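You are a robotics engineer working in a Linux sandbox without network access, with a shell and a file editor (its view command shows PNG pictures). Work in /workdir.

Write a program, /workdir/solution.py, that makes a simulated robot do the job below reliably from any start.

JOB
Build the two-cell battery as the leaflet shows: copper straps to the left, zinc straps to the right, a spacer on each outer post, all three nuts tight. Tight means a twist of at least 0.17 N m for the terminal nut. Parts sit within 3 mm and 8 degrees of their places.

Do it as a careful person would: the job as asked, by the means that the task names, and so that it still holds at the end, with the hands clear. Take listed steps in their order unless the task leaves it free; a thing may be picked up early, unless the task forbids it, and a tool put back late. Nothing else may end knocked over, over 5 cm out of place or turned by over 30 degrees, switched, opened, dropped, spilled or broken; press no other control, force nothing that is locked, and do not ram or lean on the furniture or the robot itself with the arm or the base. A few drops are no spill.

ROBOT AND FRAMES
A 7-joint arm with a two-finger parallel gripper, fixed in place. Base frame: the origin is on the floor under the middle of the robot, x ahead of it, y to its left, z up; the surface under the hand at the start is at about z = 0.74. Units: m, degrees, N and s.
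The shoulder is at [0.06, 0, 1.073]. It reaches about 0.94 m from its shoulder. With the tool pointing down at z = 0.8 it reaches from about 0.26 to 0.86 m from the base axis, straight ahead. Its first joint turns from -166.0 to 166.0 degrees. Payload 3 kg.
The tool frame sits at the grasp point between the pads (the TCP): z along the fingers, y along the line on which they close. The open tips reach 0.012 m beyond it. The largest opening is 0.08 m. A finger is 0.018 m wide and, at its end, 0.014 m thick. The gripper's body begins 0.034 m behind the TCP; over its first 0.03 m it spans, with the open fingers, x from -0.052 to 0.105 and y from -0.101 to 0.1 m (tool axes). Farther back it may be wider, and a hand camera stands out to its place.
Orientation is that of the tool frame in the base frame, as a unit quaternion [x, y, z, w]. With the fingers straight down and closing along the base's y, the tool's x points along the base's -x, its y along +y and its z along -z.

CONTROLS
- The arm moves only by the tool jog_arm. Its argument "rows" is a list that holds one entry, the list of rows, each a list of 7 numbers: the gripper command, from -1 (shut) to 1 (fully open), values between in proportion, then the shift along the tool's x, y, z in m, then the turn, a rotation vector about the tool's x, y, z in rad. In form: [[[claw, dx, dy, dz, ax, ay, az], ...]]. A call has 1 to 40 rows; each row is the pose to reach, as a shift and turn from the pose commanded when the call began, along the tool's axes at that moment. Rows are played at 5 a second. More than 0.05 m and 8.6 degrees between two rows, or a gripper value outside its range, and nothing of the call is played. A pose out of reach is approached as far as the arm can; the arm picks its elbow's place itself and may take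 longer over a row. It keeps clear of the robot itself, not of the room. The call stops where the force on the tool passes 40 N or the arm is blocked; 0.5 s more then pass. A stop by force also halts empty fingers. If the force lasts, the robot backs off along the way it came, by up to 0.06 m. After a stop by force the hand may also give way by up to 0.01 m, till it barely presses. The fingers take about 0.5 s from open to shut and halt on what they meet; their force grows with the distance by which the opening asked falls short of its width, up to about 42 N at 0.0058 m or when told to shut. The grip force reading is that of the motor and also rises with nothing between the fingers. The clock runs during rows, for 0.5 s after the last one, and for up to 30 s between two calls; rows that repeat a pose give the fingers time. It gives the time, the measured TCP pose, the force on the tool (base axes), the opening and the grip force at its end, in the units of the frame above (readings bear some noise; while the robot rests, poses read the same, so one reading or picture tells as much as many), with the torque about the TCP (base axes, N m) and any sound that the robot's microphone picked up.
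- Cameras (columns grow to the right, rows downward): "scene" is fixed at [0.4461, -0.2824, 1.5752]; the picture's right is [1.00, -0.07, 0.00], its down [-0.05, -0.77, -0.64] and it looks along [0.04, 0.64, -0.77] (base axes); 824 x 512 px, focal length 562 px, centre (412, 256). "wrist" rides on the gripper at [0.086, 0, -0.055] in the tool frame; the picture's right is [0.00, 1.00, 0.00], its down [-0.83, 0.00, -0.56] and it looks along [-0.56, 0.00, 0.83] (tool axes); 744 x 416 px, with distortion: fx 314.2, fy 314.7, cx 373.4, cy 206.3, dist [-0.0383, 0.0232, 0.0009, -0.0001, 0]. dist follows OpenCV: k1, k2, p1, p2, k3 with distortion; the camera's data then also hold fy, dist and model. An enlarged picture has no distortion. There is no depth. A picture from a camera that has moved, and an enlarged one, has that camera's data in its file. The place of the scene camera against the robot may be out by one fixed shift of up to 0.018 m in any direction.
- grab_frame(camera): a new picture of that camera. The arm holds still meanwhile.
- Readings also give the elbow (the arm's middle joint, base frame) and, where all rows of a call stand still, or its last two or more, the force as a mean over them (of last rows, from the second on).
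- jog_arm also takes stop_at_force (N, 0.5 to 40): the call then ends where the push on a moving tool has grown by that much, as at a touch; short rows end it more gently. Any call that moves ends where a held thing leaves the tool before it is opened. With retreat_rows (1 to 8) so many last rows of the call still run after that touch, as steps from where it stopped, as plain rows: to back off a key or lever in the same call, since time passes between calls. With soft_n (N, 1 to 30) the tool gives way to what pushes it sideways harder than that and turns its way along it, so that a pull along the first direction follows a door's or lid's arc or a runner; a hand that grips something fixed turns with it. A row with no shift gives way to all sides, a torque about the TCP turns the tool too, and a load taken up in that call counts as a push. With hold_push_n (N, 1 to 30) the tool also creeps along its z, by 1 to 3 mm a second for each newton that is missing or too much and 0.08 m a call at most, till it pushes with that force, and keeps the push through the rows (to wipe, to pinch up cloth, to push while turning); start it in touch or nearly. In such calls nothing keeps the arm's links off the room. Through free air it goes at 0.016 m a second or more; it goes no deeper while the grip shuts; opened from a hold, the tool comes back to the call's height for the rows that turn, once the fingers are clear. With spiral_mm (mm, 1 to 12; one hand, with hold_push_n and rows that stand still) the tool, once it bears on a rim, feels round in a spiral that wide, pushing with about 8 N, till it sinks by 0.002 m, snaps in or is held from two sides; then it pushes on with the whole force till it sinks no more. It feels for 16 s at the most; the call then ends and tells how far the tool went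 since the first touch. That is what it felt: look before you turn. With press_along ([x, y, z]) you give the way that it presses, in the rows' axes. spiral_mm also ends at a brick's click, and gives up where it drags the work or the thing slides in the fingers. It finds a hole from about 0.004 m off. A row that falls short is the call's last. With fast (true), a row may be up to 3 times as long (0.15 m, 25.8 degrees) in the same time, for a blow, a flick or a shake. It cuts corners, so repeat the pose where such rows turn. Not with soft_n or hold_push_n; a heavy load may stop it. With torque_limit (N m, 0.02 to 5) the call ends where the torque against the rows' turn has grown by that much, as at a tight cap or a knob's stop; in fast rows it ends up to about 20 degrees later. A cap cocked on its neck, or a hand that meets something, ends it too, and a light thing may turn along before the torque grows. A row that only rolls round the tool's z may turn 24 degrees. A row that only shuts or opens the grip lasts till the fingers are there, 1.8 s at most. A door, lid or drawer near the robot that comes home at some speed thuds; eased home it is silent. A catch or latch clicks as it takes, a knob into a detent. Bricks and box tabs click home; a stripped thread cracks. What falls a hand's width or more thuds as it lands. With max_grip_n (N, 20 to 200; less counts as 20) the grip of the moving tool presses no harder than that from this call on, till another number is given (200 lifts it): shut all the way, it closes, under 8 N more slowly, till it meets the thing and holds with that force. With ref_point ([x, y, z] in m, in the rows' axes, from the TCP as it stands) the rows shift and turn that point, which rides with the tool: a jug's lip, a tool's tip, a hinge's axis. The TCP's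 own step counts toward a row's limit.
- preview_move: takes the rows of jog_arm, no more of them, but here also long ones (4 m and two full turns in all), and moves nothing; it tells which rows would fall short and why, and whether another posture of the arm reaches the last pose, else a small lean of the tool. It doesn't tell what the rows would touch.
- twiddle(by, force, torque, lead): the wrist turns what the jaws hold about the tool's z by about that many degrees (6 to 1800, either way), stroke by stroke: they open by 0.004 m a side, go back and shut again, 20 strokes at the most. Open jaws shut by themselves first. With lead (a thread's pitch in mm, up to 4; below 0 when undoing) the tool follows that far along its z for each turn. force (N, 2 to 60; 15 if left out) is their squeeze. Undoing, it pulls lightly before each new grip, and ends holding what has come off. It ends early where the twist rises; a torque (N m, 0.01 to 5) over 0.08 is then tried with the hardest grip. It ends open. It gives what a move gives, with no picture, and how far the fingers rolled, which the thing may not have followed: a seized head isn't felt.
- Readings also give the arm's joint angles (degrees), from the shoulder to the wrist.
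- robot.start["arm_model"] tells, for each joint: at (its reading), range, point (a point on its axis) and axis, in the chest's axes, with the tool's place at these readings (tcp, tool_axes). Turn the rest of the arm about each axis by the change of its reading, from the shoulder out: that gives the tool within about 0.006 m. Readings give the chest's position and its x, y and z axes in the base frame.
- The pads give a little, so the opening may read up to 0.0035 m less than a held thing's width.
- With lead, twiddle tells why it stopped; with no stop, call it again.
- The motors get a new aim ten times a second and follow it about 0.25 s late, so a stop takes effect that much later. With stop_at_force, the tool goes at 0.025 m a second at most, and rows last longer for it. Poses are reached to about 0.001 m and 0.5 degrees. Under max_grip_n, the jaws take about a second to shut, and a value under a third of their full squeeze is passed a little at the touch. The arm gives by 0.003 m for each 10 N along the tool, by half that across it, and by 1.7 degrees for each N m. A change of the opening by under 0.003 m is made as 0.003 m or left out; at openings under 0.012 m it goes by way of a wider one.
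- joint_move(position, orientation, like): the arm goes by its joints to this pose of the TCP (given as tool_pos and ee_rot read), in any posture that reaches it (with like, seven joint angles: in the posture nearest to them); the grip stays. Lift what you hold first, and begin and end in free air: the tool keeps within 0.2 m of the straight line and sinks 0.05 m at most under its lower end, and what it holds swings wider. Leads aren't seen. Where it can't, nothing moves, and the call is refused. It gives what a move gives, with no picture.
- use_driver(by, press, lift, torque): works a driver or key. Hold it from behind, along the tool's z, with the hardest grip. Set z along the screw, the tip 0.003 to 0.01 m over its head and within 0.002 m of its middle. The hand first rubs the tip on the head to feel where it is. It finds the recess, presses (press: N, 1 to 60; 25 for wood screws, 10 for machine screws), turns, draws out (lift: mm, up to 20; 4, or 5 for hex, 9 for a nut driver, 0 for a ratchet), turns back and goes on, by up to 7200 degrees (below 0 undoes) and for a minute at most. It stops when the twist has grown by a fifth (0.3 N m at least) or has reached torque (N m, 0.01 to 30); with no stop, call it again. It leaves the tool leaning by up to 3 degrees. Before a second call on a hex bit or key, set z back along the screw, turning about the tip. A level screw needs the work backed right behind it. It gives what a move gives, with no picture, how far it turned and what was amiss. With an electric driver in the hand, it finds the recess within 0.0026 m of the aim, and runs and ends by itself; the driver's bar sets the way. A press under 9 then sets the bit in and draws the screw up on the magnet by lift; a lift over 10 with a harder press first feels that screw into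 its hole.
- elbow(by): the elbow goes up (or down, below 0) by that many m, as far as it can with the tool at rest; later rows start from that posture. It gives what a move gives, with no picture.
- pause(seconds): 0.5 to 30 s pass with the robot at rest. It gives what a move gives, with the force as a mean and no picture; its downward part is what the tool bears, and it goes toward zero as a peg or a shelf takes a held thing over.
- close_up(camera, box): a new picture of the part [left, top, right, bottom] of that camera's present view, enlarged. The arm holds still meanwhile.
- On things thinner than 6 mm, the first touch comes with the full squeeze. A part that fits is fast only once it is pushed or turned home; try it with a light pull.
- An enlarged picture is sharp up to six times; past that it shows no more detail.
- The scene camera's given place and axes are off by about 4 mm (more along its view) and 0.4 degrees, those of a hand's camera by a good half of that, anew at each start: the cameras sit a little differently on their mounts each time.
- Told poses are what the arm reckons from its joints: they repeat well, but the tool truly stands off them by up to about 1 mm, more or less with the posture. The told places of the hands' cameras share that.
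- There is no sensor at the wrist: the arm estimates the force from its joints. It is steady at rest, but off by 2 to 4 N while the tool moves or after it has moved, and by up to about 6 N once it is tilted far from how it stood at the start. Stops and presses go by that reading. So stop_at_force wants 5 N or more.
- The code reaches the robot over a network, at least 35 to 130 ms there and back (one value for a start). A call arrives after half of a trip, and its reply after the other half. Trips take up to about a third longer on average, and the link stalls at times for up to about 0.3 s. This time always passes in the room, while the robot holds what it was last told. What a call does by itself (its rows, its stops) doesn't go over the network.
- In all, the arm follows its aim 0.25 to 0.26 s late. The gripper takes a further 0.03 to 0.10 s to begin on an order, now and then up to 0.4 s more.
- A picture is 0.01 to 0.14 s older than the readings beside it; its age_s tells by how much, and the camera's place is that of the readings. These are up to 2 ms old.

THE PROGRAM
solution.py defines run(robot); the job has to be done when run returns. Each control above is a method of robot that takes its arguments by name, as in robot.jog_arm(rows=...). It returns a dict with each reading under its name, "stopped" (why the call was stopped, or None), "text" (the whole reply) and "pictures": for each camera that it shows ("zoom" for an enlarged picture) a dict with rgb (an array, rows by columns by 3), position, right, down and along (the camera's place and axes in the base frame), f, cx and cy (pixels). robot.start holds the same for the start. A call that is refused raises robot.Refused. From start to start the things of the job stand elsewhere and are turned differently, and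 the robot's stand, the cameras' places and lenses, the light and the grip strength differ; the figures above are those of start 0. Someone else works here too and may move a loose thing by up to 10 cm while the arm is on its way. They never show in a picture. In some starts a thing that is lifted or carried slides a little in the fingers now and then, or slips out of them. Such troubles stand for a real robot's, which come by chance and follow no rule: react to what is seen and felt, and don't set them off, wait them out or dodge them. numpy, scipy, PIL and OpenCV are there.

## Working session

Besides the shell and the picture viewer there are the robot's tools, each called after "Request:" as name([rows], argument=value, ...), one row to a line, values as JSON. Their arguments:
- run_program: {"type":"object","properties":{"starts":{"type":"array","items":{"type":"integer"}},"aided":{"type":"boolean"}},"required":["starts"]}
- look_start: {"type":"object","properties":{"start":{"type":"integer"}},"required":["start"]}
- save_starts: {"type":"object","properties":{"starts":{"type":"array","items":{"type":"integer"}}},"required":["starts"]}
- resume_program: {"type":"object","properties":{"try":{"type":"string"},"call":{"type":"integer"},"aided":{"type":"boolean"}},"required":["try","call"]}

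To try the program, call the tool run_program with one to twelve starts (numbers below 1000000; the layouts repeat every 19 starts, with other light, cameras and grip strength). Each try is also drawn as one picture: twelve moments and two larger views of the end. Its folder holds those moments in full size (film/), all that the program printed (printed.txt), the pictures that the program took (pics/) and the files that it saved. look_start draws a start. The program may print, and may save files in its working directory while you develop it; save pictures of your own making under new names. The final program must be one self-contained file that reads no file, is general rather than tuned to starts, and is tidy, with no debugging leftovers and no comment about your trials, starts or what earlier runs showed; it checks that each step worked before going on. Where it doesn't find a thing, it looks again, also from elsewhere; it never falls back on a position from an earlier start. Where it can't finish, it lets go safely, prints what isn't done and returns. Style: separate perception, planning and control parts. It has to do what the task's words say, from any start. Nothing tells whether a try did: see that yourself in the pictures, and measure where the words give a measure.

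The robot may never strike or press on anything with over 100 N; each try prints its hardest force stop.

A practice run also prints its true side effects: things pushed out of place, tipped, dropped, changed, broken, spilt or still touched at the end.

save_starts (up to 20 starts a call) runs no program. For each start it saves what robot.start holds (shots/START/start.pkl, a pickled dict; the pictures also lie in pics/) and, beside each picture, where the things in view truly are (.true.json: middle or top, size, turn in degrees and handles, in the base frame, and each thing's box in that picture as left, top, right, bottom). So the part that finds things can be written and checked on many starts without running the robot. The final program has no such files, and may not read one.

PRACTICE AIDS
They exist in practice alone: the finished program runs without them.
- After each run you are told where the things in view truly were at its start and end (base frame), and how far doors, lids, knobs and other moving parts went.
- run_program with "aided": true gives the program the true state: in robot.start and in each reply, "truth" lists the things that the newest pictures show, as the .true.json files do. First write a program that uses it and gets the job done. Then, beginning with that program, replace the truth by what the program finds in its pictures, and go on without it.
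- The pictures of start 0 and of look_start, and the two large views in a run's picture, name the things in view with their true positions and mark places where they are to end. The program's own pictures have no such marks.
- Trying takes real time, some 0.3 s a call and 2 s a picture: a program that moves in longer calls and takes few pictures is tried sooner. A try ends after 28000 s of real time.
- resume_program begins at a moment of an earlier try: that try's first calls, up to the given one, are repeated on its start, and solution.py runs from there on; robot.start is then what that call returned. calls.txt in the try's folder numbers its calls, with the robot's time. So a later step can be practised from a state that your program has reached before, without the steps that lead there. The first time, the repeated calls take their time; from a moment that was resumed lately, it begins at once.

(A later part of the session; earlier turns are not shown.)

Request:
run_program(starts=[19,21,22,23,24,25,27,29], aided=true)

```text
start 19: the program ran to its end; ended at 58 s after 60 calls; force stops 0; side effects: none; picture: runs/010_start19/film.png
truly, at the start (base frame, m): battery jar middle [0.373, 0.368, 0.769], turned 110.0 degrees; copper sleeve middle [0.436, 0.467, 0.785], turned -138.0 degrees; porous pot middle [0.671, 0.38, 0.781], turned -132.0 degrees; zinc rod middle [0.751, 0.124, 0.797], turned -58.0 degrees; spacer washer middle [0.511, 0.155, 0.758], turned -46.0 degrees; battery jar middle [0.354, 0.496, 0.769], turned -52.0 degrees; copper sleeve middle [0.387, 0.617, 0.785], turned 36.0 degrees; porous pot middle [0.56, 0.009, 0.781], turned 111.0 degrees; zinc rod middle [0.795, 0.152, 0.797], turned -58.0 degrees; spacer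 washer middle [0.545, 0.118, 0.758], turned -46.0 degrees; terminal nut middle [0.451, 0.306, 0.747], turned 159.0 degrees; terminal nut middle [0.33, 0.309, 0.747], turned 9.0 degrees; terminal nut middle [0.503, 0.24, 0.747], turned 42.0 degrees; parts board middle [0.476, 0.191, 0.748], turned -46.0 degrees
truly, at the end (base frame, m): battery jar middle [0.373, 0.368, 0.769], turned 110.0 degrees; copper sleeve middle [0.436, 0.467, 0.785], turned -138.0 degrees; porous pot middle [0.671, 0.38, 0.781], turned -132.0 degrees; spacer washer middle [0.511, 0.155, 0.758], turned -46.0 degrees; battery jar middle [0.354, 0.496, 0.769], turned -52.0 degrees; copper sleeve middle [0.387, 0.617, 0.785], turned 36.0 degrees; porous pot middle [0.56, 0.009, 0.781], turned 111.0 degrees; spacer washer middle [0.545, 0.118, 0.758], turned -46.0 degrees; terminal nut middle [0.451, 0.306, 0.747], turned 159.0 degrees; terminal nut middle [0.33, 0.309, 0.747], turned 9.0 degrees; terminal nut middle [0.503, 0.24, 0.747], turned 42.0 degrees; parts board middle [0.476, 0.191, 0.748], turned -46.0 degrees; leaflet middle [0.721, 0.583, 0.873], turned -59.0 degrees; rod block middle [0.772, 0.139, 0.76], turned -58.0 degrees

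start 21: the program ran to its end; ended at 57 s after 60 calls; force stops 0; side effects: none; picture: runs/010_start21/film.png
truly, at the start (base frame, m): battery jar middle [0.191, 0.472, 0.769], turned 12.0 degrees; copper sleeve middle [0.402, 0.591, 0.785], turned -10.0 degrees; porous pot middle [0.525, 0.171, 0.781], turned 120.0 degrees; zinc rod middle [0.699, 0.228, 0.797], turned -46.0 degrees; spacer washer middle [0.474, 0.137, 0.758], turned -45.0 degrees; battery jar middle [0.276, 0.224, 0.769], turned -133.0 degrees; copper sleeve middle [0.264, 0.375, 0.785], turned 36.0 degrees; porous pot middle [0.579, 0.078, 0.781], turned -73.0 degrees; zinc rod middle [0.737, 0.264, 0.797], turned -46.0 degrees; spacer washer middle [0.509, 0.102, 0.758], turned -45.0 degrees; terminal nut middle [0.351, 0.327, 0.747], turned -33.0 degrees; terminal nut middle [0.298, 0.287, 0.747], turned -140.0 degrees; terminal nut middle [0.371, 0.135, 0.747], turned -72.0 degrees; parts board middle [0.438, 0.172, 0.748], turned -45.0 degrees
truly, at the end (base frame, m): battery jar middle [0.191, 0.472, 0.769], turned 12.0 degrees; copper sleeve middle [0.402, 0.591, 0.785], turned -10.0 degrees; porous pot middle [0.525, 0.171, 0.781], turned 120.0 degrees; zinc rod middle [0.699, 0.228, 0.797], turned -46.0 degrees; spacer washer middle [0.474, 0.137, 0.758], turned -45.0 degrees; battery jar middle [0.276, 0.224, 0.769], turned -133.0 degrees; copper sleeve middle [0.264, 0.375, 0.785], turned 36.0 degrees; porous pot middle [0.579, 0.078, 0.781], turned -73.0 degrees; zinc rod middle [0.737, 0.264, 0.797], turned -46.0 degrees; spacer washer middle [0.509, 0.102, 0.758], turned -45.0 degrees; terminal nut middle [0.351, 0.327, 0.747], turned -33.0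 degrees; terminal nut middle [0.298, 0.287, 0.747], turned -140.0 degrees; terminal nut middle [0.371, 0.135, 0.747], turned -72.0 degrees; parts board middle [0.438, 0.172, 0.748], turned -45.0 degrees; rod block middle [0.717, 0.247, 0.76], turned -46.0 degrees; leaflet middle [0.747, 0.506, 0.873], turned -51.0 degrees
truly, parts that move: lab balance tare button slides from 0 (shut) to 2 (open) mm: -0 at the start, -0 to -0 on the way, -0 at the end; lab balance side door slides from 0 (shut) to 108 (open) mm: 0 at the start, 0 to 0 on the way, 0 at the end

start 22: the program ran to its end; ended at 56 s after 60 calls; force stops 0; side effects: none; picture: runs/010_start22/film.png
truly, at the start (base frame, m): battery jar middle [0.227, 0.441, 0.769], turned 71.0 degrees; copper sleeve middle [0.595, 0.442, 0.785], turned 63.0 degrees; porous pot middle [0.562, 0.049, 0.781], turned 75.0 degrees; zinc rod middle [0.575, 0.16, 0.797], turned -64.0 degrees; spacer washer middle [0.433, 0.25, 0.758], turned -45.0 degrees; battery jar middle [0.165, 0.515, 0.769], turned 24.0 degrees; copper sleeve middle [0.371, 0.656, 0.785], turned -17.0 degrees; porous pot middle [0.727, 0.302, 0.781], turned 131.0 degrees; zinc rod middle [0.622, 0.182, 0.797], turned -64.0 degrees; spacer washer middle [0.469, 0.214, 0.758], turned -45.0 degrees; terminal nut middle [0.329, 0.553, 0.747], turned -36.0 degrees; terminal nut middle [0.277, 0.303, 0.747], turned -47.0 degrees; terminal nut middle [0.402, 0.356, 0.747], turned 13.0 degrees; parts board middle [0.398, 0.285, 0.748], turned -45.0 degrees; rod block middle [0.598, 0.172, 0.76], turned -64.0 degrees
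truly, at the end (base frame, m): battery jar middle [0.227, 0.441, 0.769], turned 71.0 degrees; copper sleeve middle [0.595, 0.442, 0.785], turned 63.0 degrees; porous pot middle [0.562, 0.049, 0.781], turned 75.0 degrees; zinc rod middle [0.575, 0.16, 0.797], turned -64.0 degrees; spacer washer middle [0.433, 0.25, 0.758], turned -45.0 degrees; battery jar middle [0.165, 0.515, 0.769], turned 24.0 degrees; copper sleeve middle [0.371, 0.656, 0.785], turned -17.0 degrees; porous pot middle [0.727, 0.302, 0.781], turned 131.0 degrees; zinc rod middle [0.622, 0.182, 0.797], turned -64.0 degrees; spacer washer middle [0.469, 0.214, 0.758], turned -45.0 degrees; terminal nut middle [0.329, 0.553, 0.747], turned -36.0 degrees; terminal nut middle [0.277, 0.303, 0.747], turned -47.0 degrees; terminal nut middle [0.402, 0.356, 0.747], turned 13.0 degrees; parts board middle [0.398, 0.285, 0.748], turned -45.0 degrees; rod block middle [0.598, 0.172, 0.76], turned -64.0 degrees; leaflet middle [0.673, 0.629, 0.873], turned -49.0 degrees

start 23: the program ran to its end; ended at 54 s after 60 calls; force stops 0; side effects: none; picture: runs/010_start23/film.png
truly, at the start (base frame, m): battery jar middle [0.545, 0.6, 0.769], turned -121.0 degrees; copper sleeve middle [0.308, 0.706, 0.785], turned 94.0 degrees; porous pot middle [0.779, 0.419, 0.781], turned -122.0 degrees; zinc rod middle [0.694, 0.298, 0.797], turned -53.0 degrees; spacer washer middle [0.54, 0.29, 0.758], turned -44.0 degrees; battery jar middle [0.26, 0.549, 0.769], turned -156.0 degrees; copper sleeve middle [0.439, 0.688, 0.785], turned 50.0 degrees; porous pot middle [0.578, 0.112, 0.781], turned 173.0 degrees; zinc rod middle [0.736, 0.329, 0.797], turned -53.0 degrees; spacer washer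 middle [0.575, 0.255, 0.758], turned -44.0 degrees; terminal nut middle [0.36, 0.514, 0.747], turned -112.0 degrees; terminal nut middle [0.407, 0.476, 0.747], turned -3.0 degrees; terminal nut middle [0.482, 0.261, 0.747], turned -69.0 degrees; parts board middle [0.504, 0.325, 0.748], turned -44.0 degrees
truly, at the end (base frame, m): battery jar middle [0.545, 0.6, 0.769], turned -121.0 degrees; copper sleeve middle [0.308, 0.706, 0.785], turned 94.0 degrees; porous pot middle [0.779, 0.419, 0.781], turned -122.0 degrees; zinc rod middle [0.694, 0.298, 0.797], turned -53.0 degrees; spacer washer middle [0.54, 0.29, 0.758], turned -44.0 degrees; battery jar middle [0.26, 0.549, 0.769], turned -156.0 degrees; copper sleeve middle [0.439, 0.688, 0.785], turned 50.0 degrees; porous pot middle [0.578, 0.112, 0.781], turned 173.0 degrees; zinc rod middle [0.736, 0.329, 0.797], turned -53.0 degrees; spacer washer middle [0.575, 0.255, 0.758], turned -44.0 degrees; terminal nut middle [0.36, 0.514, 0.747], turned -112.0 degrees; terminal nut middle [0.407, 0.476, 0.747], turned -3.0 degrees; terminal nut middle [0.482, 0.261, 0.747], turned -69.0 degrees; parts board middle [0.504, 0.325, 0.748], turned -44.0 degrees; rod block middle [0.715, 0.314, 0.76], turned -53.0 degrees; leaflet middle [0.719, 0.748, 0.873], turned -53.0 degrees
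truly, parts that move: lab balance side door slides from 0 (shut) to 108 (open) mm: 0 at the start, 0 to 0 on the way, 0 at the end

start 24: the program crashed; ended at 3 s after 2 calls; force stops 0; side effects: none; picture: runs/010_start24/film.png
truly, at the start (base frame, m): battery jar middle [0.383, 0.406, 0.769], turned -56.0 degrees; copper sleeve middle [0.358, 0.541, 0.785], turned 39.0 degrees; porous pot middle [0.609, 0.26, 0.781], turned 28.0 degrees; zinc rod middle [0.829, 0.367, 0.797], turned -70.0 degrees; spacer washer middle [0.539, 0.356, 0.758], turned -45.0 degrees; battery jar middle [0.266, 0.625, 0.769], turned 1.0 degrees; copper sleeve middle [0.507, 0.661, 0.785], turned -65.0 degrees; porous pot middle [0.439, 0.357, 0.781], turned -75.0 degrees; zinc rod middle [0.877, 0.385, 0.797], turned -70.0 degrees; spacer washer middle [0.575, 0.321, 0.758], turned -45.0 degrees; terminal nut middle [0.482, 0.492, 0.747], turned -136.0 degrees; terminal nut middle [0.528, 0.473, 0.75], turned -173.0 degrees; terminal nut middle [0.633, 0.33, 0.747], turned 175.0 degrees; parts board middle [0.504, 0.391, 0.748], turned -45.0 degrees
truly, at the end (base frame, m): battery jar middle [0.383, 0.406, 0.769], turned -56.0 degrees; copper sleeve middle [0.358, 0.541, 0.785], turned 39.0 degrees; porous pot middle [0.609, 0.26, 0.781], turned 28.0 degrees; zinc rod middle [0.829, 0.367, 0.797], turned -70.0 degrees; spacer washer middle [0.539, 0.356, 0.758], turned -45.0 degrees; battery jar middle [0.266, 0.625, 0.769], turned 1.0 degrees; copper sleeve middle [0.507, 0.661, 0.785], turned -65.0 degrees; porous pot middle [0.439, 0.357, 0.781], turned -75.0 degrees; zinc rod middle [0.877, 0.385, 0.797], turned -70.0 degrees; spacer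 washer middle [0.575, 0.321, 0.758], turned -45.0 degrees; terminal nut middle [0.482, 0.492, 0.747], turned -136.0 degrees; terminal nut middle [0.528, 0.473, 0.75], turned -173.0 degrees; terminal nut middle [0.633, 0.33, 0.747], turned 175.0 degrees
Traceback (most recent call last):
  File "solution.py", line 7, in run
    arm=Arm(robot); lo=Lookout(arm); lo.survey()
                                     ~~~~~~~~~^^
  File "/workdir/dev/main.py", line 1202, in survey
    views = self.sweep()
  File "/workdir/dev/main.py", line 1168, in sweep
    return [self.view_of(apply(table, (x, y, TABLE_Z + 0.02)), 0.36, ground,
            ~~~~~~~~~~~~^^^^^^^^^^^^^^^^^^^^^^^^^^^^^^^^^^^^^^^^^^^^^^^^^^^^
  File "/workdir/dev/main.py", line 1147, in view_of
    self.travel(goal, ground=ground)
    ~~~~~~~~~~~^^^^^^^^^^^^^^^^^^^^^
  File "/workdir/dev/main.py", line 1140, in travel
    raise Setback("there is no clear way")
main.Setback: there is no clear way

start 25: the program ran to its end; ended at 58 s after 60 calls; force stops 0; side effects: none; picture: runs/010_start25/film.png
truly, at the start (base frame, m): battery jar middle [0.198, 0.365, 0.769], turned -110.0 degrees; copper sleeve middle [0.231, 0.586, 0.785], turned 165.0 degrees; porous pot middle [0.66, 0.279, 0.781], turned 150.0 degrees; zinc rod middle [0.7, 0.158, 0.797], turned -55.0 degrees; spacer washer middle [0.496, 0.166, 0.758], turned -52.0 degrees; battery jar middle [0.158, 0.473, 0.769], turned 156.0 degrees; copper sleeve middle [0.356, 0.425, 0.785], turned 75.0 degrees; porous pot middle [0.633, 0.022, 0.781], turned -48.0 degrees; zinc rod middle [0.742, 0.188, 0.797], turned -55.0 degrees; spacer washer middle [0.527, 0.127, 0.758], turned -52.0 degrees; terminal nut middle [0.273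, 0.32, 0.747], turned 125.0 degrees; terminal nut middle [0.377, 0.132, 0.747], turned 106.0 degrees; terminal nut middle [0.435, 0.234, 0.755], turned -42.0 degrees; safety spectacles middle [-0.075, 0.644, 0.924], turned -55.0 degrees; weight tray middle [0.078, 0.742, 0.907], turned -45.0 degrees
truly, at the end (base frame, m): battery jar middle [0.198, 0.365, 0.769], turned -110.0 degrees; copper sleeve middle [0.231, 0.586, 0.785], turned 165.0 degrees; porous pot middle [0.66, 0.279, 0.781], turned 150.0 degrees; zinc rod middle [0.7, 0.158, 0.797], turned -55.0 degrees; spacer washer middle [0.496, 0.166, 0.758], turned -52.0 degrees; battery jar middle [0.158, 0.473, 0.769], turned 156.0 degrees; copper sleeve middle [0.356, 0.425, 0.785], turned 75.0 degrees; porous pot middle [0.633, 0.022, 0.781], turned -48.0 degrees; zinc rod middle [0.742, 0.188, 0.797], turned -55.0 degrees; spacer washer middle [0.527, 0.127, 0.758], turned -52.0 degrees; terminal nut middle [0.273, 0.32, 0.747], turned 125.0 degrees; terminal nut middle [0.377, 0.132, 0.747], turned 106.0 degrees; terminal nut middle [0.435, 0.234, 0.755], turned -42.0 degrees; parts board middle [0.465, 0.206, 0.748], turned -52.0 degrees; leaflet middle [0.669, 0.526, 0.873], turned -42.0 degrees; rod block middle [0.72, 0.174, 0.76], turned -55.0 degrees

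start 27: the program ran to its end; ended at 54 s after 60 calls; force stops 0; side effects: none; picture: runs/010_start27/film.png
truly, at the start (base frame, m): battery jar middle [0.519, 0.064, 0.769], turned -161.0 degrees; copper sleeve middle [0.311, 0.467, 0.785], turned -21.0 degrees; porous pot middle [0.619, 0.371, 0.781], turned -59.0 degrees; zinc rod middle [0.714, 0.219, 0.797], turned -82.0 degrees; spacer washer middle [0.529, 0.215, 0.758], turned -51.0 degrees; battery jar middle [0.177, 0.488, 0.769], turned 104.0 degrees; copper sleeve middle [0.324, 0.626, 0.785], turned -57.0 degrees; porous pot middle [0.658, 0.035, 0.781], turned 167.0 degrees; zinc rod middle [0.765, 0.225, 0.797], turned -82.0 degrees; spacer washer middle [0.56, 0.176, 0.758], turned -51.0 degrees; terminal nut middle [0.349, 0.272, 0.747], turned -166.0 degrees; terminal nut middle [0.407, 0.227, 0.747], turned 134.0 degrees; terminal nut middle [0.421, 0.167, 0.747], turned -68.0 degrees; parts board middle [0.497, 0.254, 0.748], turned -51.0 degrees
truly, at the end (base frame, m): battery jar middle [0.519, 0.064, 0.769], turned -161.0 degrees; copper sleeve middle [0.311, 0.467, 0.785], turned -21.0 degrees; porous pot middle [0.619, 0.371, 0.781], turned -59.0 degrees; spacer washer middle [0.529, 0.215, 0.758], turned -51.0 degrees; battery jar middle [0.177, 0.488, 0.769], turned 104.0 degrees; copper sleeve middle [0.324, 0.626, 0.785], turned -57.0 degrees; porous pot middle [0.658, 0.035, 0.781], turned 167.0 degrees; spacer washer middle [0.56, 0.176, 0.758], turned -51.0 degrees; terminal nut middle [0.349, 0.272, 0.747], turned -166.0 degrees; terminal nut middle [0.407, 0.227, 0.747], turned 134.0 degrees; terminal nut middle [0.421, 0.167, 0.747],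 turned -68.0 degrees; parts board middle [0.497, 0.254, 0.748], turned -51.0 degrees; leaflet middle [0.756, 0.53, 0.873], turned -49.0 degrees; rod block middle [0.74, 0.223, 0.76], turned -82.0 degrees
truly, parts that move: lab balance side door slides from 0 (shut) to 108 (open) mm: 0 at the start, 0 to 0 on the way, 0 at the end

start 29: the program ran to its end; ended at 54 s after 60 calls; force stops 0; side effects: none; picture: runs/010_start29/film.png
truly, at the start (base frame, m): battery jar middle [0.407, 0.52, 0.769], turned 126.0 degrees; copper sleeve middle [0.197, 0.369, 0.785], turned 79.0 degrees; porous pot middle [0.532, 0.405, 0.781], turned 37.0 degrees; zinc rod middle [0.718, 0.152, 0.797], turned -42.0 degrees; spacer washer middle [0.477, 0.199, 0.758], turned -48.0 degrees; battery jar middle [0.116, 0.462, 0.769], turned 111.0 degrees; copper sleeve middle [0.291, 0.598, 0.785], turned 30.0 degrees; porous pot middle [0.456, 0.1, 0.781], turned 112.0 degrees; zinc rod middle [0.753, 0.191, 0.797], turned -42.0 degrees; spacer washer middle [0.51, 0.162, 0.758], turned -48.0 degrees; terminal nut middle [0.371, 0.199, 0.747], turned 124.0 degrees; terminal nut middle [0.379, 0.311, 0.755], turned -179.0 degrees; terminal nut middle [0.294, 0.328, 0.747], turned 163.0 degrees
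truly, at the end (base frame, m): battery jar middle [0.407, 0.52, 0.769], turned 126.0 degrees; copper sleeve middle [0.197, 0.369, 0.785], turned 79.0 degrees; porous pot middle [0.532, 0.405, 0.781], turned 37.0 degrees; zinc rod middle [0.718, 0.152, 0.797], turned -42.0 degrees; spacer washer middle [0.477, 0.199, 0.758], turned -48.0 degrees; battery jar middle [0.116, 0.462, 0.769], turned 111.0 degrees; copper sleeve middle [0.291, 0.598, 0.785], turned 30.0 degrees; porous pot middle [0.456, 0.1, 0.781], turned 112.0 degrees; zinc rod middle [0.753, 0.191, 0.797], turned -42.0 degrees; spacer washer middle [0.51, 0.162, 0.758], turned -48.0 degrees; terminal nut middle [0.371, 0.199, 0.747], turned 124.0 degrees; terminal nut middle [0.379, 0.311, 0.755], turned -179.0 degrees; terminal nut middle [0.294, 0.328, 0.747], turned 163.0 degrees; parts board middle [0.444, 0.237, 0.748], turned -48.0 degrees; rod block middle [0.735, 0.172, 0.76], turned -42.0 degrees; leaflet middle [0.761, 0.497, 0.873], turned -37.0 degrees
```

```bash
cd /workdir; ls; ls dev dev/src runs | head -100; wc -l dev/src/*.py; cat dev/src/10_geometry.py dev/src/20_shapes.py
```

```text
dev
pics
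runs
shots
solution.py
start0
dev:
__pycache__
build.py
geo.py
harness.py
lib.py
main.py
mont.py
src
tools.py

dev/src:
10_geometry.py
20_shapes.py
25_scene.py
30_vision.py
35_search.py
40_planning.py
50_arm.py
60_job.py

runs:
002_start0
004_start0
005_start9
006_start0
007_start0
008_start0
009_start1
009_start12
009_start14
009_start5
009_start7
009_start9
010_start19
010_start21
010_start22
010_start23
010_start24
010_start25
010_start27
010_start29
   89 dev/src/10_geometry.py
  267 dev/src/20_shapes.py
   67 dev/src/25_scene.py
  240 dev/src/30_vision.py
  228 dev/src/35_search.py
  126 dev/src/40_planning.py
  104 dev/src/50_arm.py
   85 dev/src/60_job.py
 1206 total
"""Builds the two-cell battery: jars, copper sleeves, pots, spacers, zinc rods, nuts.

Every thing is described by a few tubes and boxes. Perception matches the edges of
these shapes to pictures of the wrist camera, planning picks grasps and regrasps that
keep the hand clear of them, and control carries the moves out and checks each step.
Lengths are in metres, angles in degrees, poses are 4 x 4 matrices.
"""
import itertools
from dataclasses import dataclass, field
from functools import cached_property

import cv2
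import numpy as np
from scipy.optimize import least_squares
from scipy.spatial.transform import Rotation, Slerp

# ======================================================================================
# Geometry
# ======================================================================================

EX, EY, UP = np.eye(3)


def unit(v):
    return v / np.maximum(np.linalg.norm(v, axis=-1, keepdims=True), 1e-12)


def heading(angle):
    a = np.radians(angle)
    return np.stack([np.cos(a), np.sin(a), np.zeros_like(a)], axis=-1)


def bearing(v):
    return np.degrees(np.arctan2(v[..., 1], v[..., 0]))


def wrap(angle, middle=0.0):
    return (angle - middle + 180.0) % 360.0 - 180.0 + middle


def turn(axis, angle):
    """Rotation matrices about an axis, for one angle or an array of them."""
    return Rotation.from_rotvec(np.multiply.outer(np.radians(angle), axis)).as_matrix()


def pose(position=(0.0, 0.0, 0.0), rotation=np.eye(3)):
    position, rotation = np.asarray(position, float), np.asarray(rotation, float)
    T = np.zeros(np.broadcast_shapes(position.shape[:-1], rotation.shape[:-2]) + (4, 4))
    T[..., :3, :3], T[..., :3, 3], T[..., 3, 3] = rotation, position, 1.0
    return T


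def invert(T):
    return np.linalg.inv(T)


def apply(T, points):
    """Points (n, 3), or one point, carried by one pose or by a stack of poses."""
    points = np.asarray(points, T.dtype)
    if points.ndim == 1:
        return T[..., :3, :3] @ points + T[..., :3, 3]
    return points @ np.swapaxes(T[..., :3, :3], -1, -2) + T[..., None, :3, 3]


def shifted(T, offset):
    return pose(T[..., :3, 3] + offset, T[..., :3, :3])


def at_height(T, z):
    return shifted(T, UP * (z - T[2, 3]))


def lean(T):
    """Angle between the z axis of a pose and the upward direction."""
    return np.degrees(np.arccos(np.clip(T[..., 2, 2], -1.0, 1.0)))


def span(a, b):
    return np.linalg.norm((np.asarray(a) - b)[..., :2], axis=-1)


def grid(*axes):
    return np.stack(np.meshgrid(*axes, indexing="ij"), axis=-1).reshape(-1, len(axes))


def steps(low, high, step):
    return np.linspace(low, high, int(np.ceil((high - low) / step - 1e-9)) + 1)


# ======================================================================================
# The shapes of the kit
# ======================================================================================

def slab(start, ray, low, high):
    """The stretch of each ray that lies between two bounds."""
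    ray = np.where(np.abs(ray) < 1e-9, 1e-9, ray)
    a, b = (low - start) / ray, (high - start) / ray
    return np.minimum(a, b), np.maximum(a, b)


def shared(*stretches):
    """The length that stretches of rays have in common, from just past their start."""
    begins, ends = zip(*stretches)
    return np.maximum(np.min(ends, axis=0) - np.maximum(np.max(begins, axis=0), 3e-4), 0.0)


@dataclass
class Tube:
    """Upright tube, or a solid cylinder if it has no bore. A floor closes the bore.

    Bevel and sink are the chamfers of its outer and inner rims.
    """
    material: str
    radius: float
    low: float
    high: float
    bore: float = 0.0
    floor: float = 0.0
    x: float = 0.0
    bevel: float = 0.0
    sink: float = 0.0

    @property
    def middle(self):
        return np.array([self.x, 0.0, (self.low + self.high) / 2])

    def distance(self, p):
        """Signed distance to the outer hull."""
        side = np.hypot(p[..., 0] - self.x, p[..., 1]) - self.radius
        end = np.maximum(self.low - p[..., 2], p[..., 2] - self.high)
        outside = np.hypot(np.maximum(side, 0), np.maximum(end, 0))
        return outside + np.minimum(np.maximum(side, end), 0)

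    def blocks(self, start, ray):
        """Which rays of sight run through the wall."""
        if self.material == "glass":
            return np.zeros(len(start), bool)
        flat, way = start[:, :2] - [self.x, 0.0], ray[:, :2]
        speed = (way ** 2).sum(axis=1) + 1e-12
        nearest = -(flat * way).sum(axis=1) / speed
        gap = ((flat + way * nearest[:, None]) ** 2).sum(axis=1)
        outer, inner = (np.sqrt(np.maximum(r * r - gap, 0.0) / speed)
                        for r in (self.radius, self.bore))
        cut = max(self.bevel, self.sink)
        solid = slab(start[:, 2], ray[:, 2], self.low + cut, self.high - cut)
        hollow = slab(start[:, 2], ray[:, 2], self.low + max(cut, self.floor), self.high - cut)
        return (shared(solid, (nearest - outer, nearest + outer))
                - shared(hollow, (nearest - inner, nearest + inner))) > 3e-4

    def ring(self, radius, z, count):
        out = heading(np.arange(count) * 360.0 / count)
        return out * radius + [self.x, 0.0, z], out

    def edges(self, step):
        """Rows of point, tangent and the normals of the two faces that meet there."""
        corners = []
        for z, up in ((self.high, 1), (self.low, -1)):
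            rims = [(self.radius, self.bevel, 1)]
            if self.bore and (up > 0 or not self.floor):
                rims.append((self.bore, self.sink, -1))
            for radius, cut, side in rims:
                if cut:
                    corners.append((radius - side * cut, z, (0, up), (side, up)))
                    corners.append((radius, z - up * cut, (side, up), (side, 0)))
                else:
                    corners.append((radius, z, (0, up), (side, 0)))
        rows = []
        for radius, z, *normals in corners:
            p, out = self.ring(radius, z, max(10, int(6.3 * radius / step)))
            faces = [unit(side * out + up * UP) for side, up in normals]
            rows.append(np.stack([p, np.cross(UP, out), *faces], axis=1))
        return np.concatenate(rows)

    def outline(self, eye, step):
        """The two lines along which the side is seen edge-on, for one eye or many."""
        to_eye = (eye - [self.x, 0.0, 0.0]) * [1, 1, 0]
        far = np.maximum(np.linalg.norm(to_eye, axis=-1, keepdims=True), 1e-6)
        c = np.minimum(self.radius / far, 1.0)
        toward, across = to_eye / far * c, np.cross(UP, to_eye / far) * np.sqrt(1 - c * c)
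        count = int((self.high - self.low) / step)
        z = self.low + (self.high - self.low) * (np.arange(count) + 0.5) / max(count, 1)
        axis = np.outer(z, UP) + [self.x, 0.0, 0.0]
        return np.concatenate([axis + self.radius * (toward + s * across)[..., None, :]
                               for s in (1, -1)], axis=-2)

    def core(self, step):
        """A few points inside the wall."""
        levels = np.clip(round((self.high - self.low) / step), 1, 5)
        heights = self.low + (self.high - self.low) * (np.arange(levels) + 0.5) / levels
        return np.concatenate([self.ring((self.radius + self.bore) / 2, z, 5)[0] for z in heights])

    def hull(self, step):
        rings = [(self.radius, z) for z in steps(self.low, self.high, step)]
        rings += itertools.product(steps(0.0, self.radius, step)[:-1], (self.low, self.high))
        return np.concatenate([self.ring(r, z, 1 + int(6.3 * r / step))[0] for r, z in rings])


@dataclass
class Box:
    material: str
    low: tuple
    high: tuple

    @property
    def middle(self):
        return np.add(self.low, self.high) / 2

    def distance(self, p):
        q = np.maximum(np.subtract(self.low, p), np.subtract(p, self.high))
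        return np.linalg.norm(np.maximum(q, 0), axis=-1) + np.minimum(q.max(axis=-1), 0)

    def blocks(self, start, ray):
        begins, ends = slab(start, ray, np.array(self.low), np.array(self.high))
        return shared(*zip(begins.T, ends.T)) > 3e-4

    def edges(self, step):
        rows, axes = [], np.eye(3)
        for a, sb, sc in itertools.product(range(3), (-1, 1), (-1, 1)):
            b, c = (a + 1) % 3, (a + 2) % 3
            count = int((self.high[a] - self.low[a]) / step)
            for k in range(count):
                p = np.where(sb * axes[b] + sc * axes[c] > 0, self.high, self.low)
                p[a] += (self.high[a] - self.low[a]) * (k + 0.5) / count
                rows.append([p, axes[a], sb * axes[b], sc * axes[c]])
        return np.array(rows).reshape(-1, 4, 3)

    def outline(self, eye, step):
        return np.zeros(eye.shape[:-1] + (0, 3))

    def core(self, step):
        size = np.subtract(self.high, self.low)
        counts = np.clip(np.round(size / min(step, size.max() / 4)), 1, 4)
        return self.low + size * grid(*[(np.arange(n) + 0.5) / n for n in counts])

    def hull(self, step):
        p = grid(*[steps(a, b, step) for a, b in zip(self.low, self.high)])
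        return p[self.distance(p) > -1e-6]


@dataclass(eq=False)
class Shape:
    """A rigid thing: origin under its axis, z up, x toward its strap if it has one.

    The first piece is the body. Fine edges are sampled at the given step. Mark is the
    index of the piece whose colour is the easiest to spot.
    """
    name: str
    pieces: list
    step: float
    lug: Tube = None
    mark: int = 0

    @property
    def body(self):
        return self.pieces[0]

    @property
    def middle(self):
        return self.body.middle

    @cached_property
    def hull(self):
        return np.concatenate([piece.hull(4 * self.step) for piece in self.pieces])

    @cached_property
    def skin(self):
        return np.concatenate([piece.hull(0.0025) for piece in self.pieces]).astype(np.float32)

    @cached_property
    def size(self):
        return np.linalg.norm(self.hull - self.middle, axis=1).max()

    @cached_property
    def fine_edges(self):
        return self.edges(self.step)

    @cached_property
    def coarse_edges(self):
        return self.edges(4 * self.step)

    @cached_property
    def cores(self):
        """For each material, points that lie within it."""
        materials = dict.fromkeys(piece.material for piece in self.pieces)
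        return {m: np.concatenate([p.core(12 * self.step) for p in self.pieces if p.material == m])
                for m in materials}

    @property
    def round(self):
        return isinstance(self.body, Tube) and not self.lug

    def edges(self, step):
        """The edges of all pieces, but for those that are buried in another piece."""
        rows = []
        for piece in self.pieces:
            edges = piece.edges(step)
            beside = edges[:, 0] + 3e-4 * (edges[:, 2] + edges[:, 3])
            gaps = [other.distance(beside) for other in self.pieces if other is not piece]
            rows.append(edges[np.min(gaps + [np.ones(len(edges))], axis=0) > 0])
        return np.concatenate(rows)

    def blocks(self, start, ray):
        return np.any([piece.blocks(start, ray) for piece in self.pieces], axis=0)

    def distance(self, p):
        return np.min([piece.distance(p) for piece in self.pieces], axis=0)


def lug_at(top):
    return Tube("brass", 0.009, top - 0.004, top, bore=0.0034, sink=0.0008, x=STRAP_REACH)


TABLE_Z = 0.74
POST_PITCH, STRAP_REACH = 0.100, 0.050
BASE_TOP, SEAT_TOP, FLANGE_TOP, STUD_TOP = 0.012, 0.0226, 0.102, 0.121

SLEEVE_LUG, ROD_LUG = lug_at(0.090), lug_at(0.090)
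JAR = Shape("jar", [Tube("glass", 0.0294, 0.0, 0.058, bore=0.0276, floor=0.004)], 0.002)
SLEEVE = Shape("copper sleeve", [
    Tube("copper", 0.0244, 0.0, 0.070, bore=0.0236),
    Box("copper", (0.0233, -0.006, 0.070), (0.0245, 0.006, 0.0886)),
    Box("copper", (0.0233, -0.006, 0.0873), (0.0420, 0.006, 0.0886)),
    SLEEVE_LUG], 0.0015, lug=SLEEVE_LUG)
POT = Shape("porous pot", [Tube("clay", 0.017, 0.0, 0.082, bore=0.014, floor=0.004,
                                bevel=0.0015, sink=0.0015)], 0.0015)
ROD = Shape("zinc rod", [
    Tube("steel", 0.007, 0.0, 0.105, bevel=0.001),
    Box("steel", (0.006, -0.005, 0.0873), (0.042, 0.005, 0.0886)),
    ROD_LUG], 0.0012, lug=ROD_LUG, mark=2)
SPACER = Shape("spacer", [Tube("steel", 0.010, 0.0, 0.004, bore=0.0034, sink=0.0008)], 0.0008)
NUT = Shape("nut", [
    Tube("brass", 0.0115, 0.004, 0.014, bore=0.0033, bevel=0.001),
    Tube("brass", 0.008, 0.0, 0.004, bore=0.0033)], 0.0008)

PARTS = (JAR, SLEEVE, POT, ROD, SPACER, NUT)

POST_PIECES = [Tube("brass", 0.010, FLANGE_TOP - 0.005, FLANGE_TOP),
               Tube("brass", 0.003, FLANGE_TOP, STUD_TOP, bevel=0.001),
               Tube("black", 0.009, BASE_TOP, FLANGE_TOP - 0.005)]
POST = Shape("post", POST_PIECES, 0.0008)
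BASE = Shape("base", [
    Box("dark wood", (-0.1446, -0.0496, 0.0), (0.1446, 0.0496, BASE_TOP)),
    Box("red", (-0.118, -0.045, BASE_TOP), (-0.082, -0.027, BASE_TOP + 0.0002)),
    *[Tube("black", 0.036, BASE_TOP, SEAT_TOP, bore=0.032, x=x) for x in (-0.05, 0.05)],
    *[Tube(t.material, t.radius, t.low, t.high, x=x * POST_PITCH, bevel=t.bevel)
      for t in POST_PIECES for x in (-1, 0, 1)]], 0.002)
BOARD = Shape("parts board", [
    Box("wood", (-0.125, -0.024, 0.0), (0.125, 0.024, 0.008)),
    *[Box("wood", (x - 0.005, -0.020, 0.008), (x + 0.005, 0.020, 0.016))
      for x in (0.05, 0.10)]], 0.003)
BLOCK = Shape("rod block", [Box("wood", (-0.05, -0.05, 0.0), (0.05, 0.05, 0.04))], 0.003)
BLOCK_HOLES = np.array([(-0.025, -0.026, 0.005), (-0.025, 0.026, 0.005)])
LEAFLET = Shape("leaflet", [Box("print", (0.0, -0.21, 0.0), (0.001, 0.21, 0.326))], 0.005)
LEAFLET_LEAN = 35.6
```

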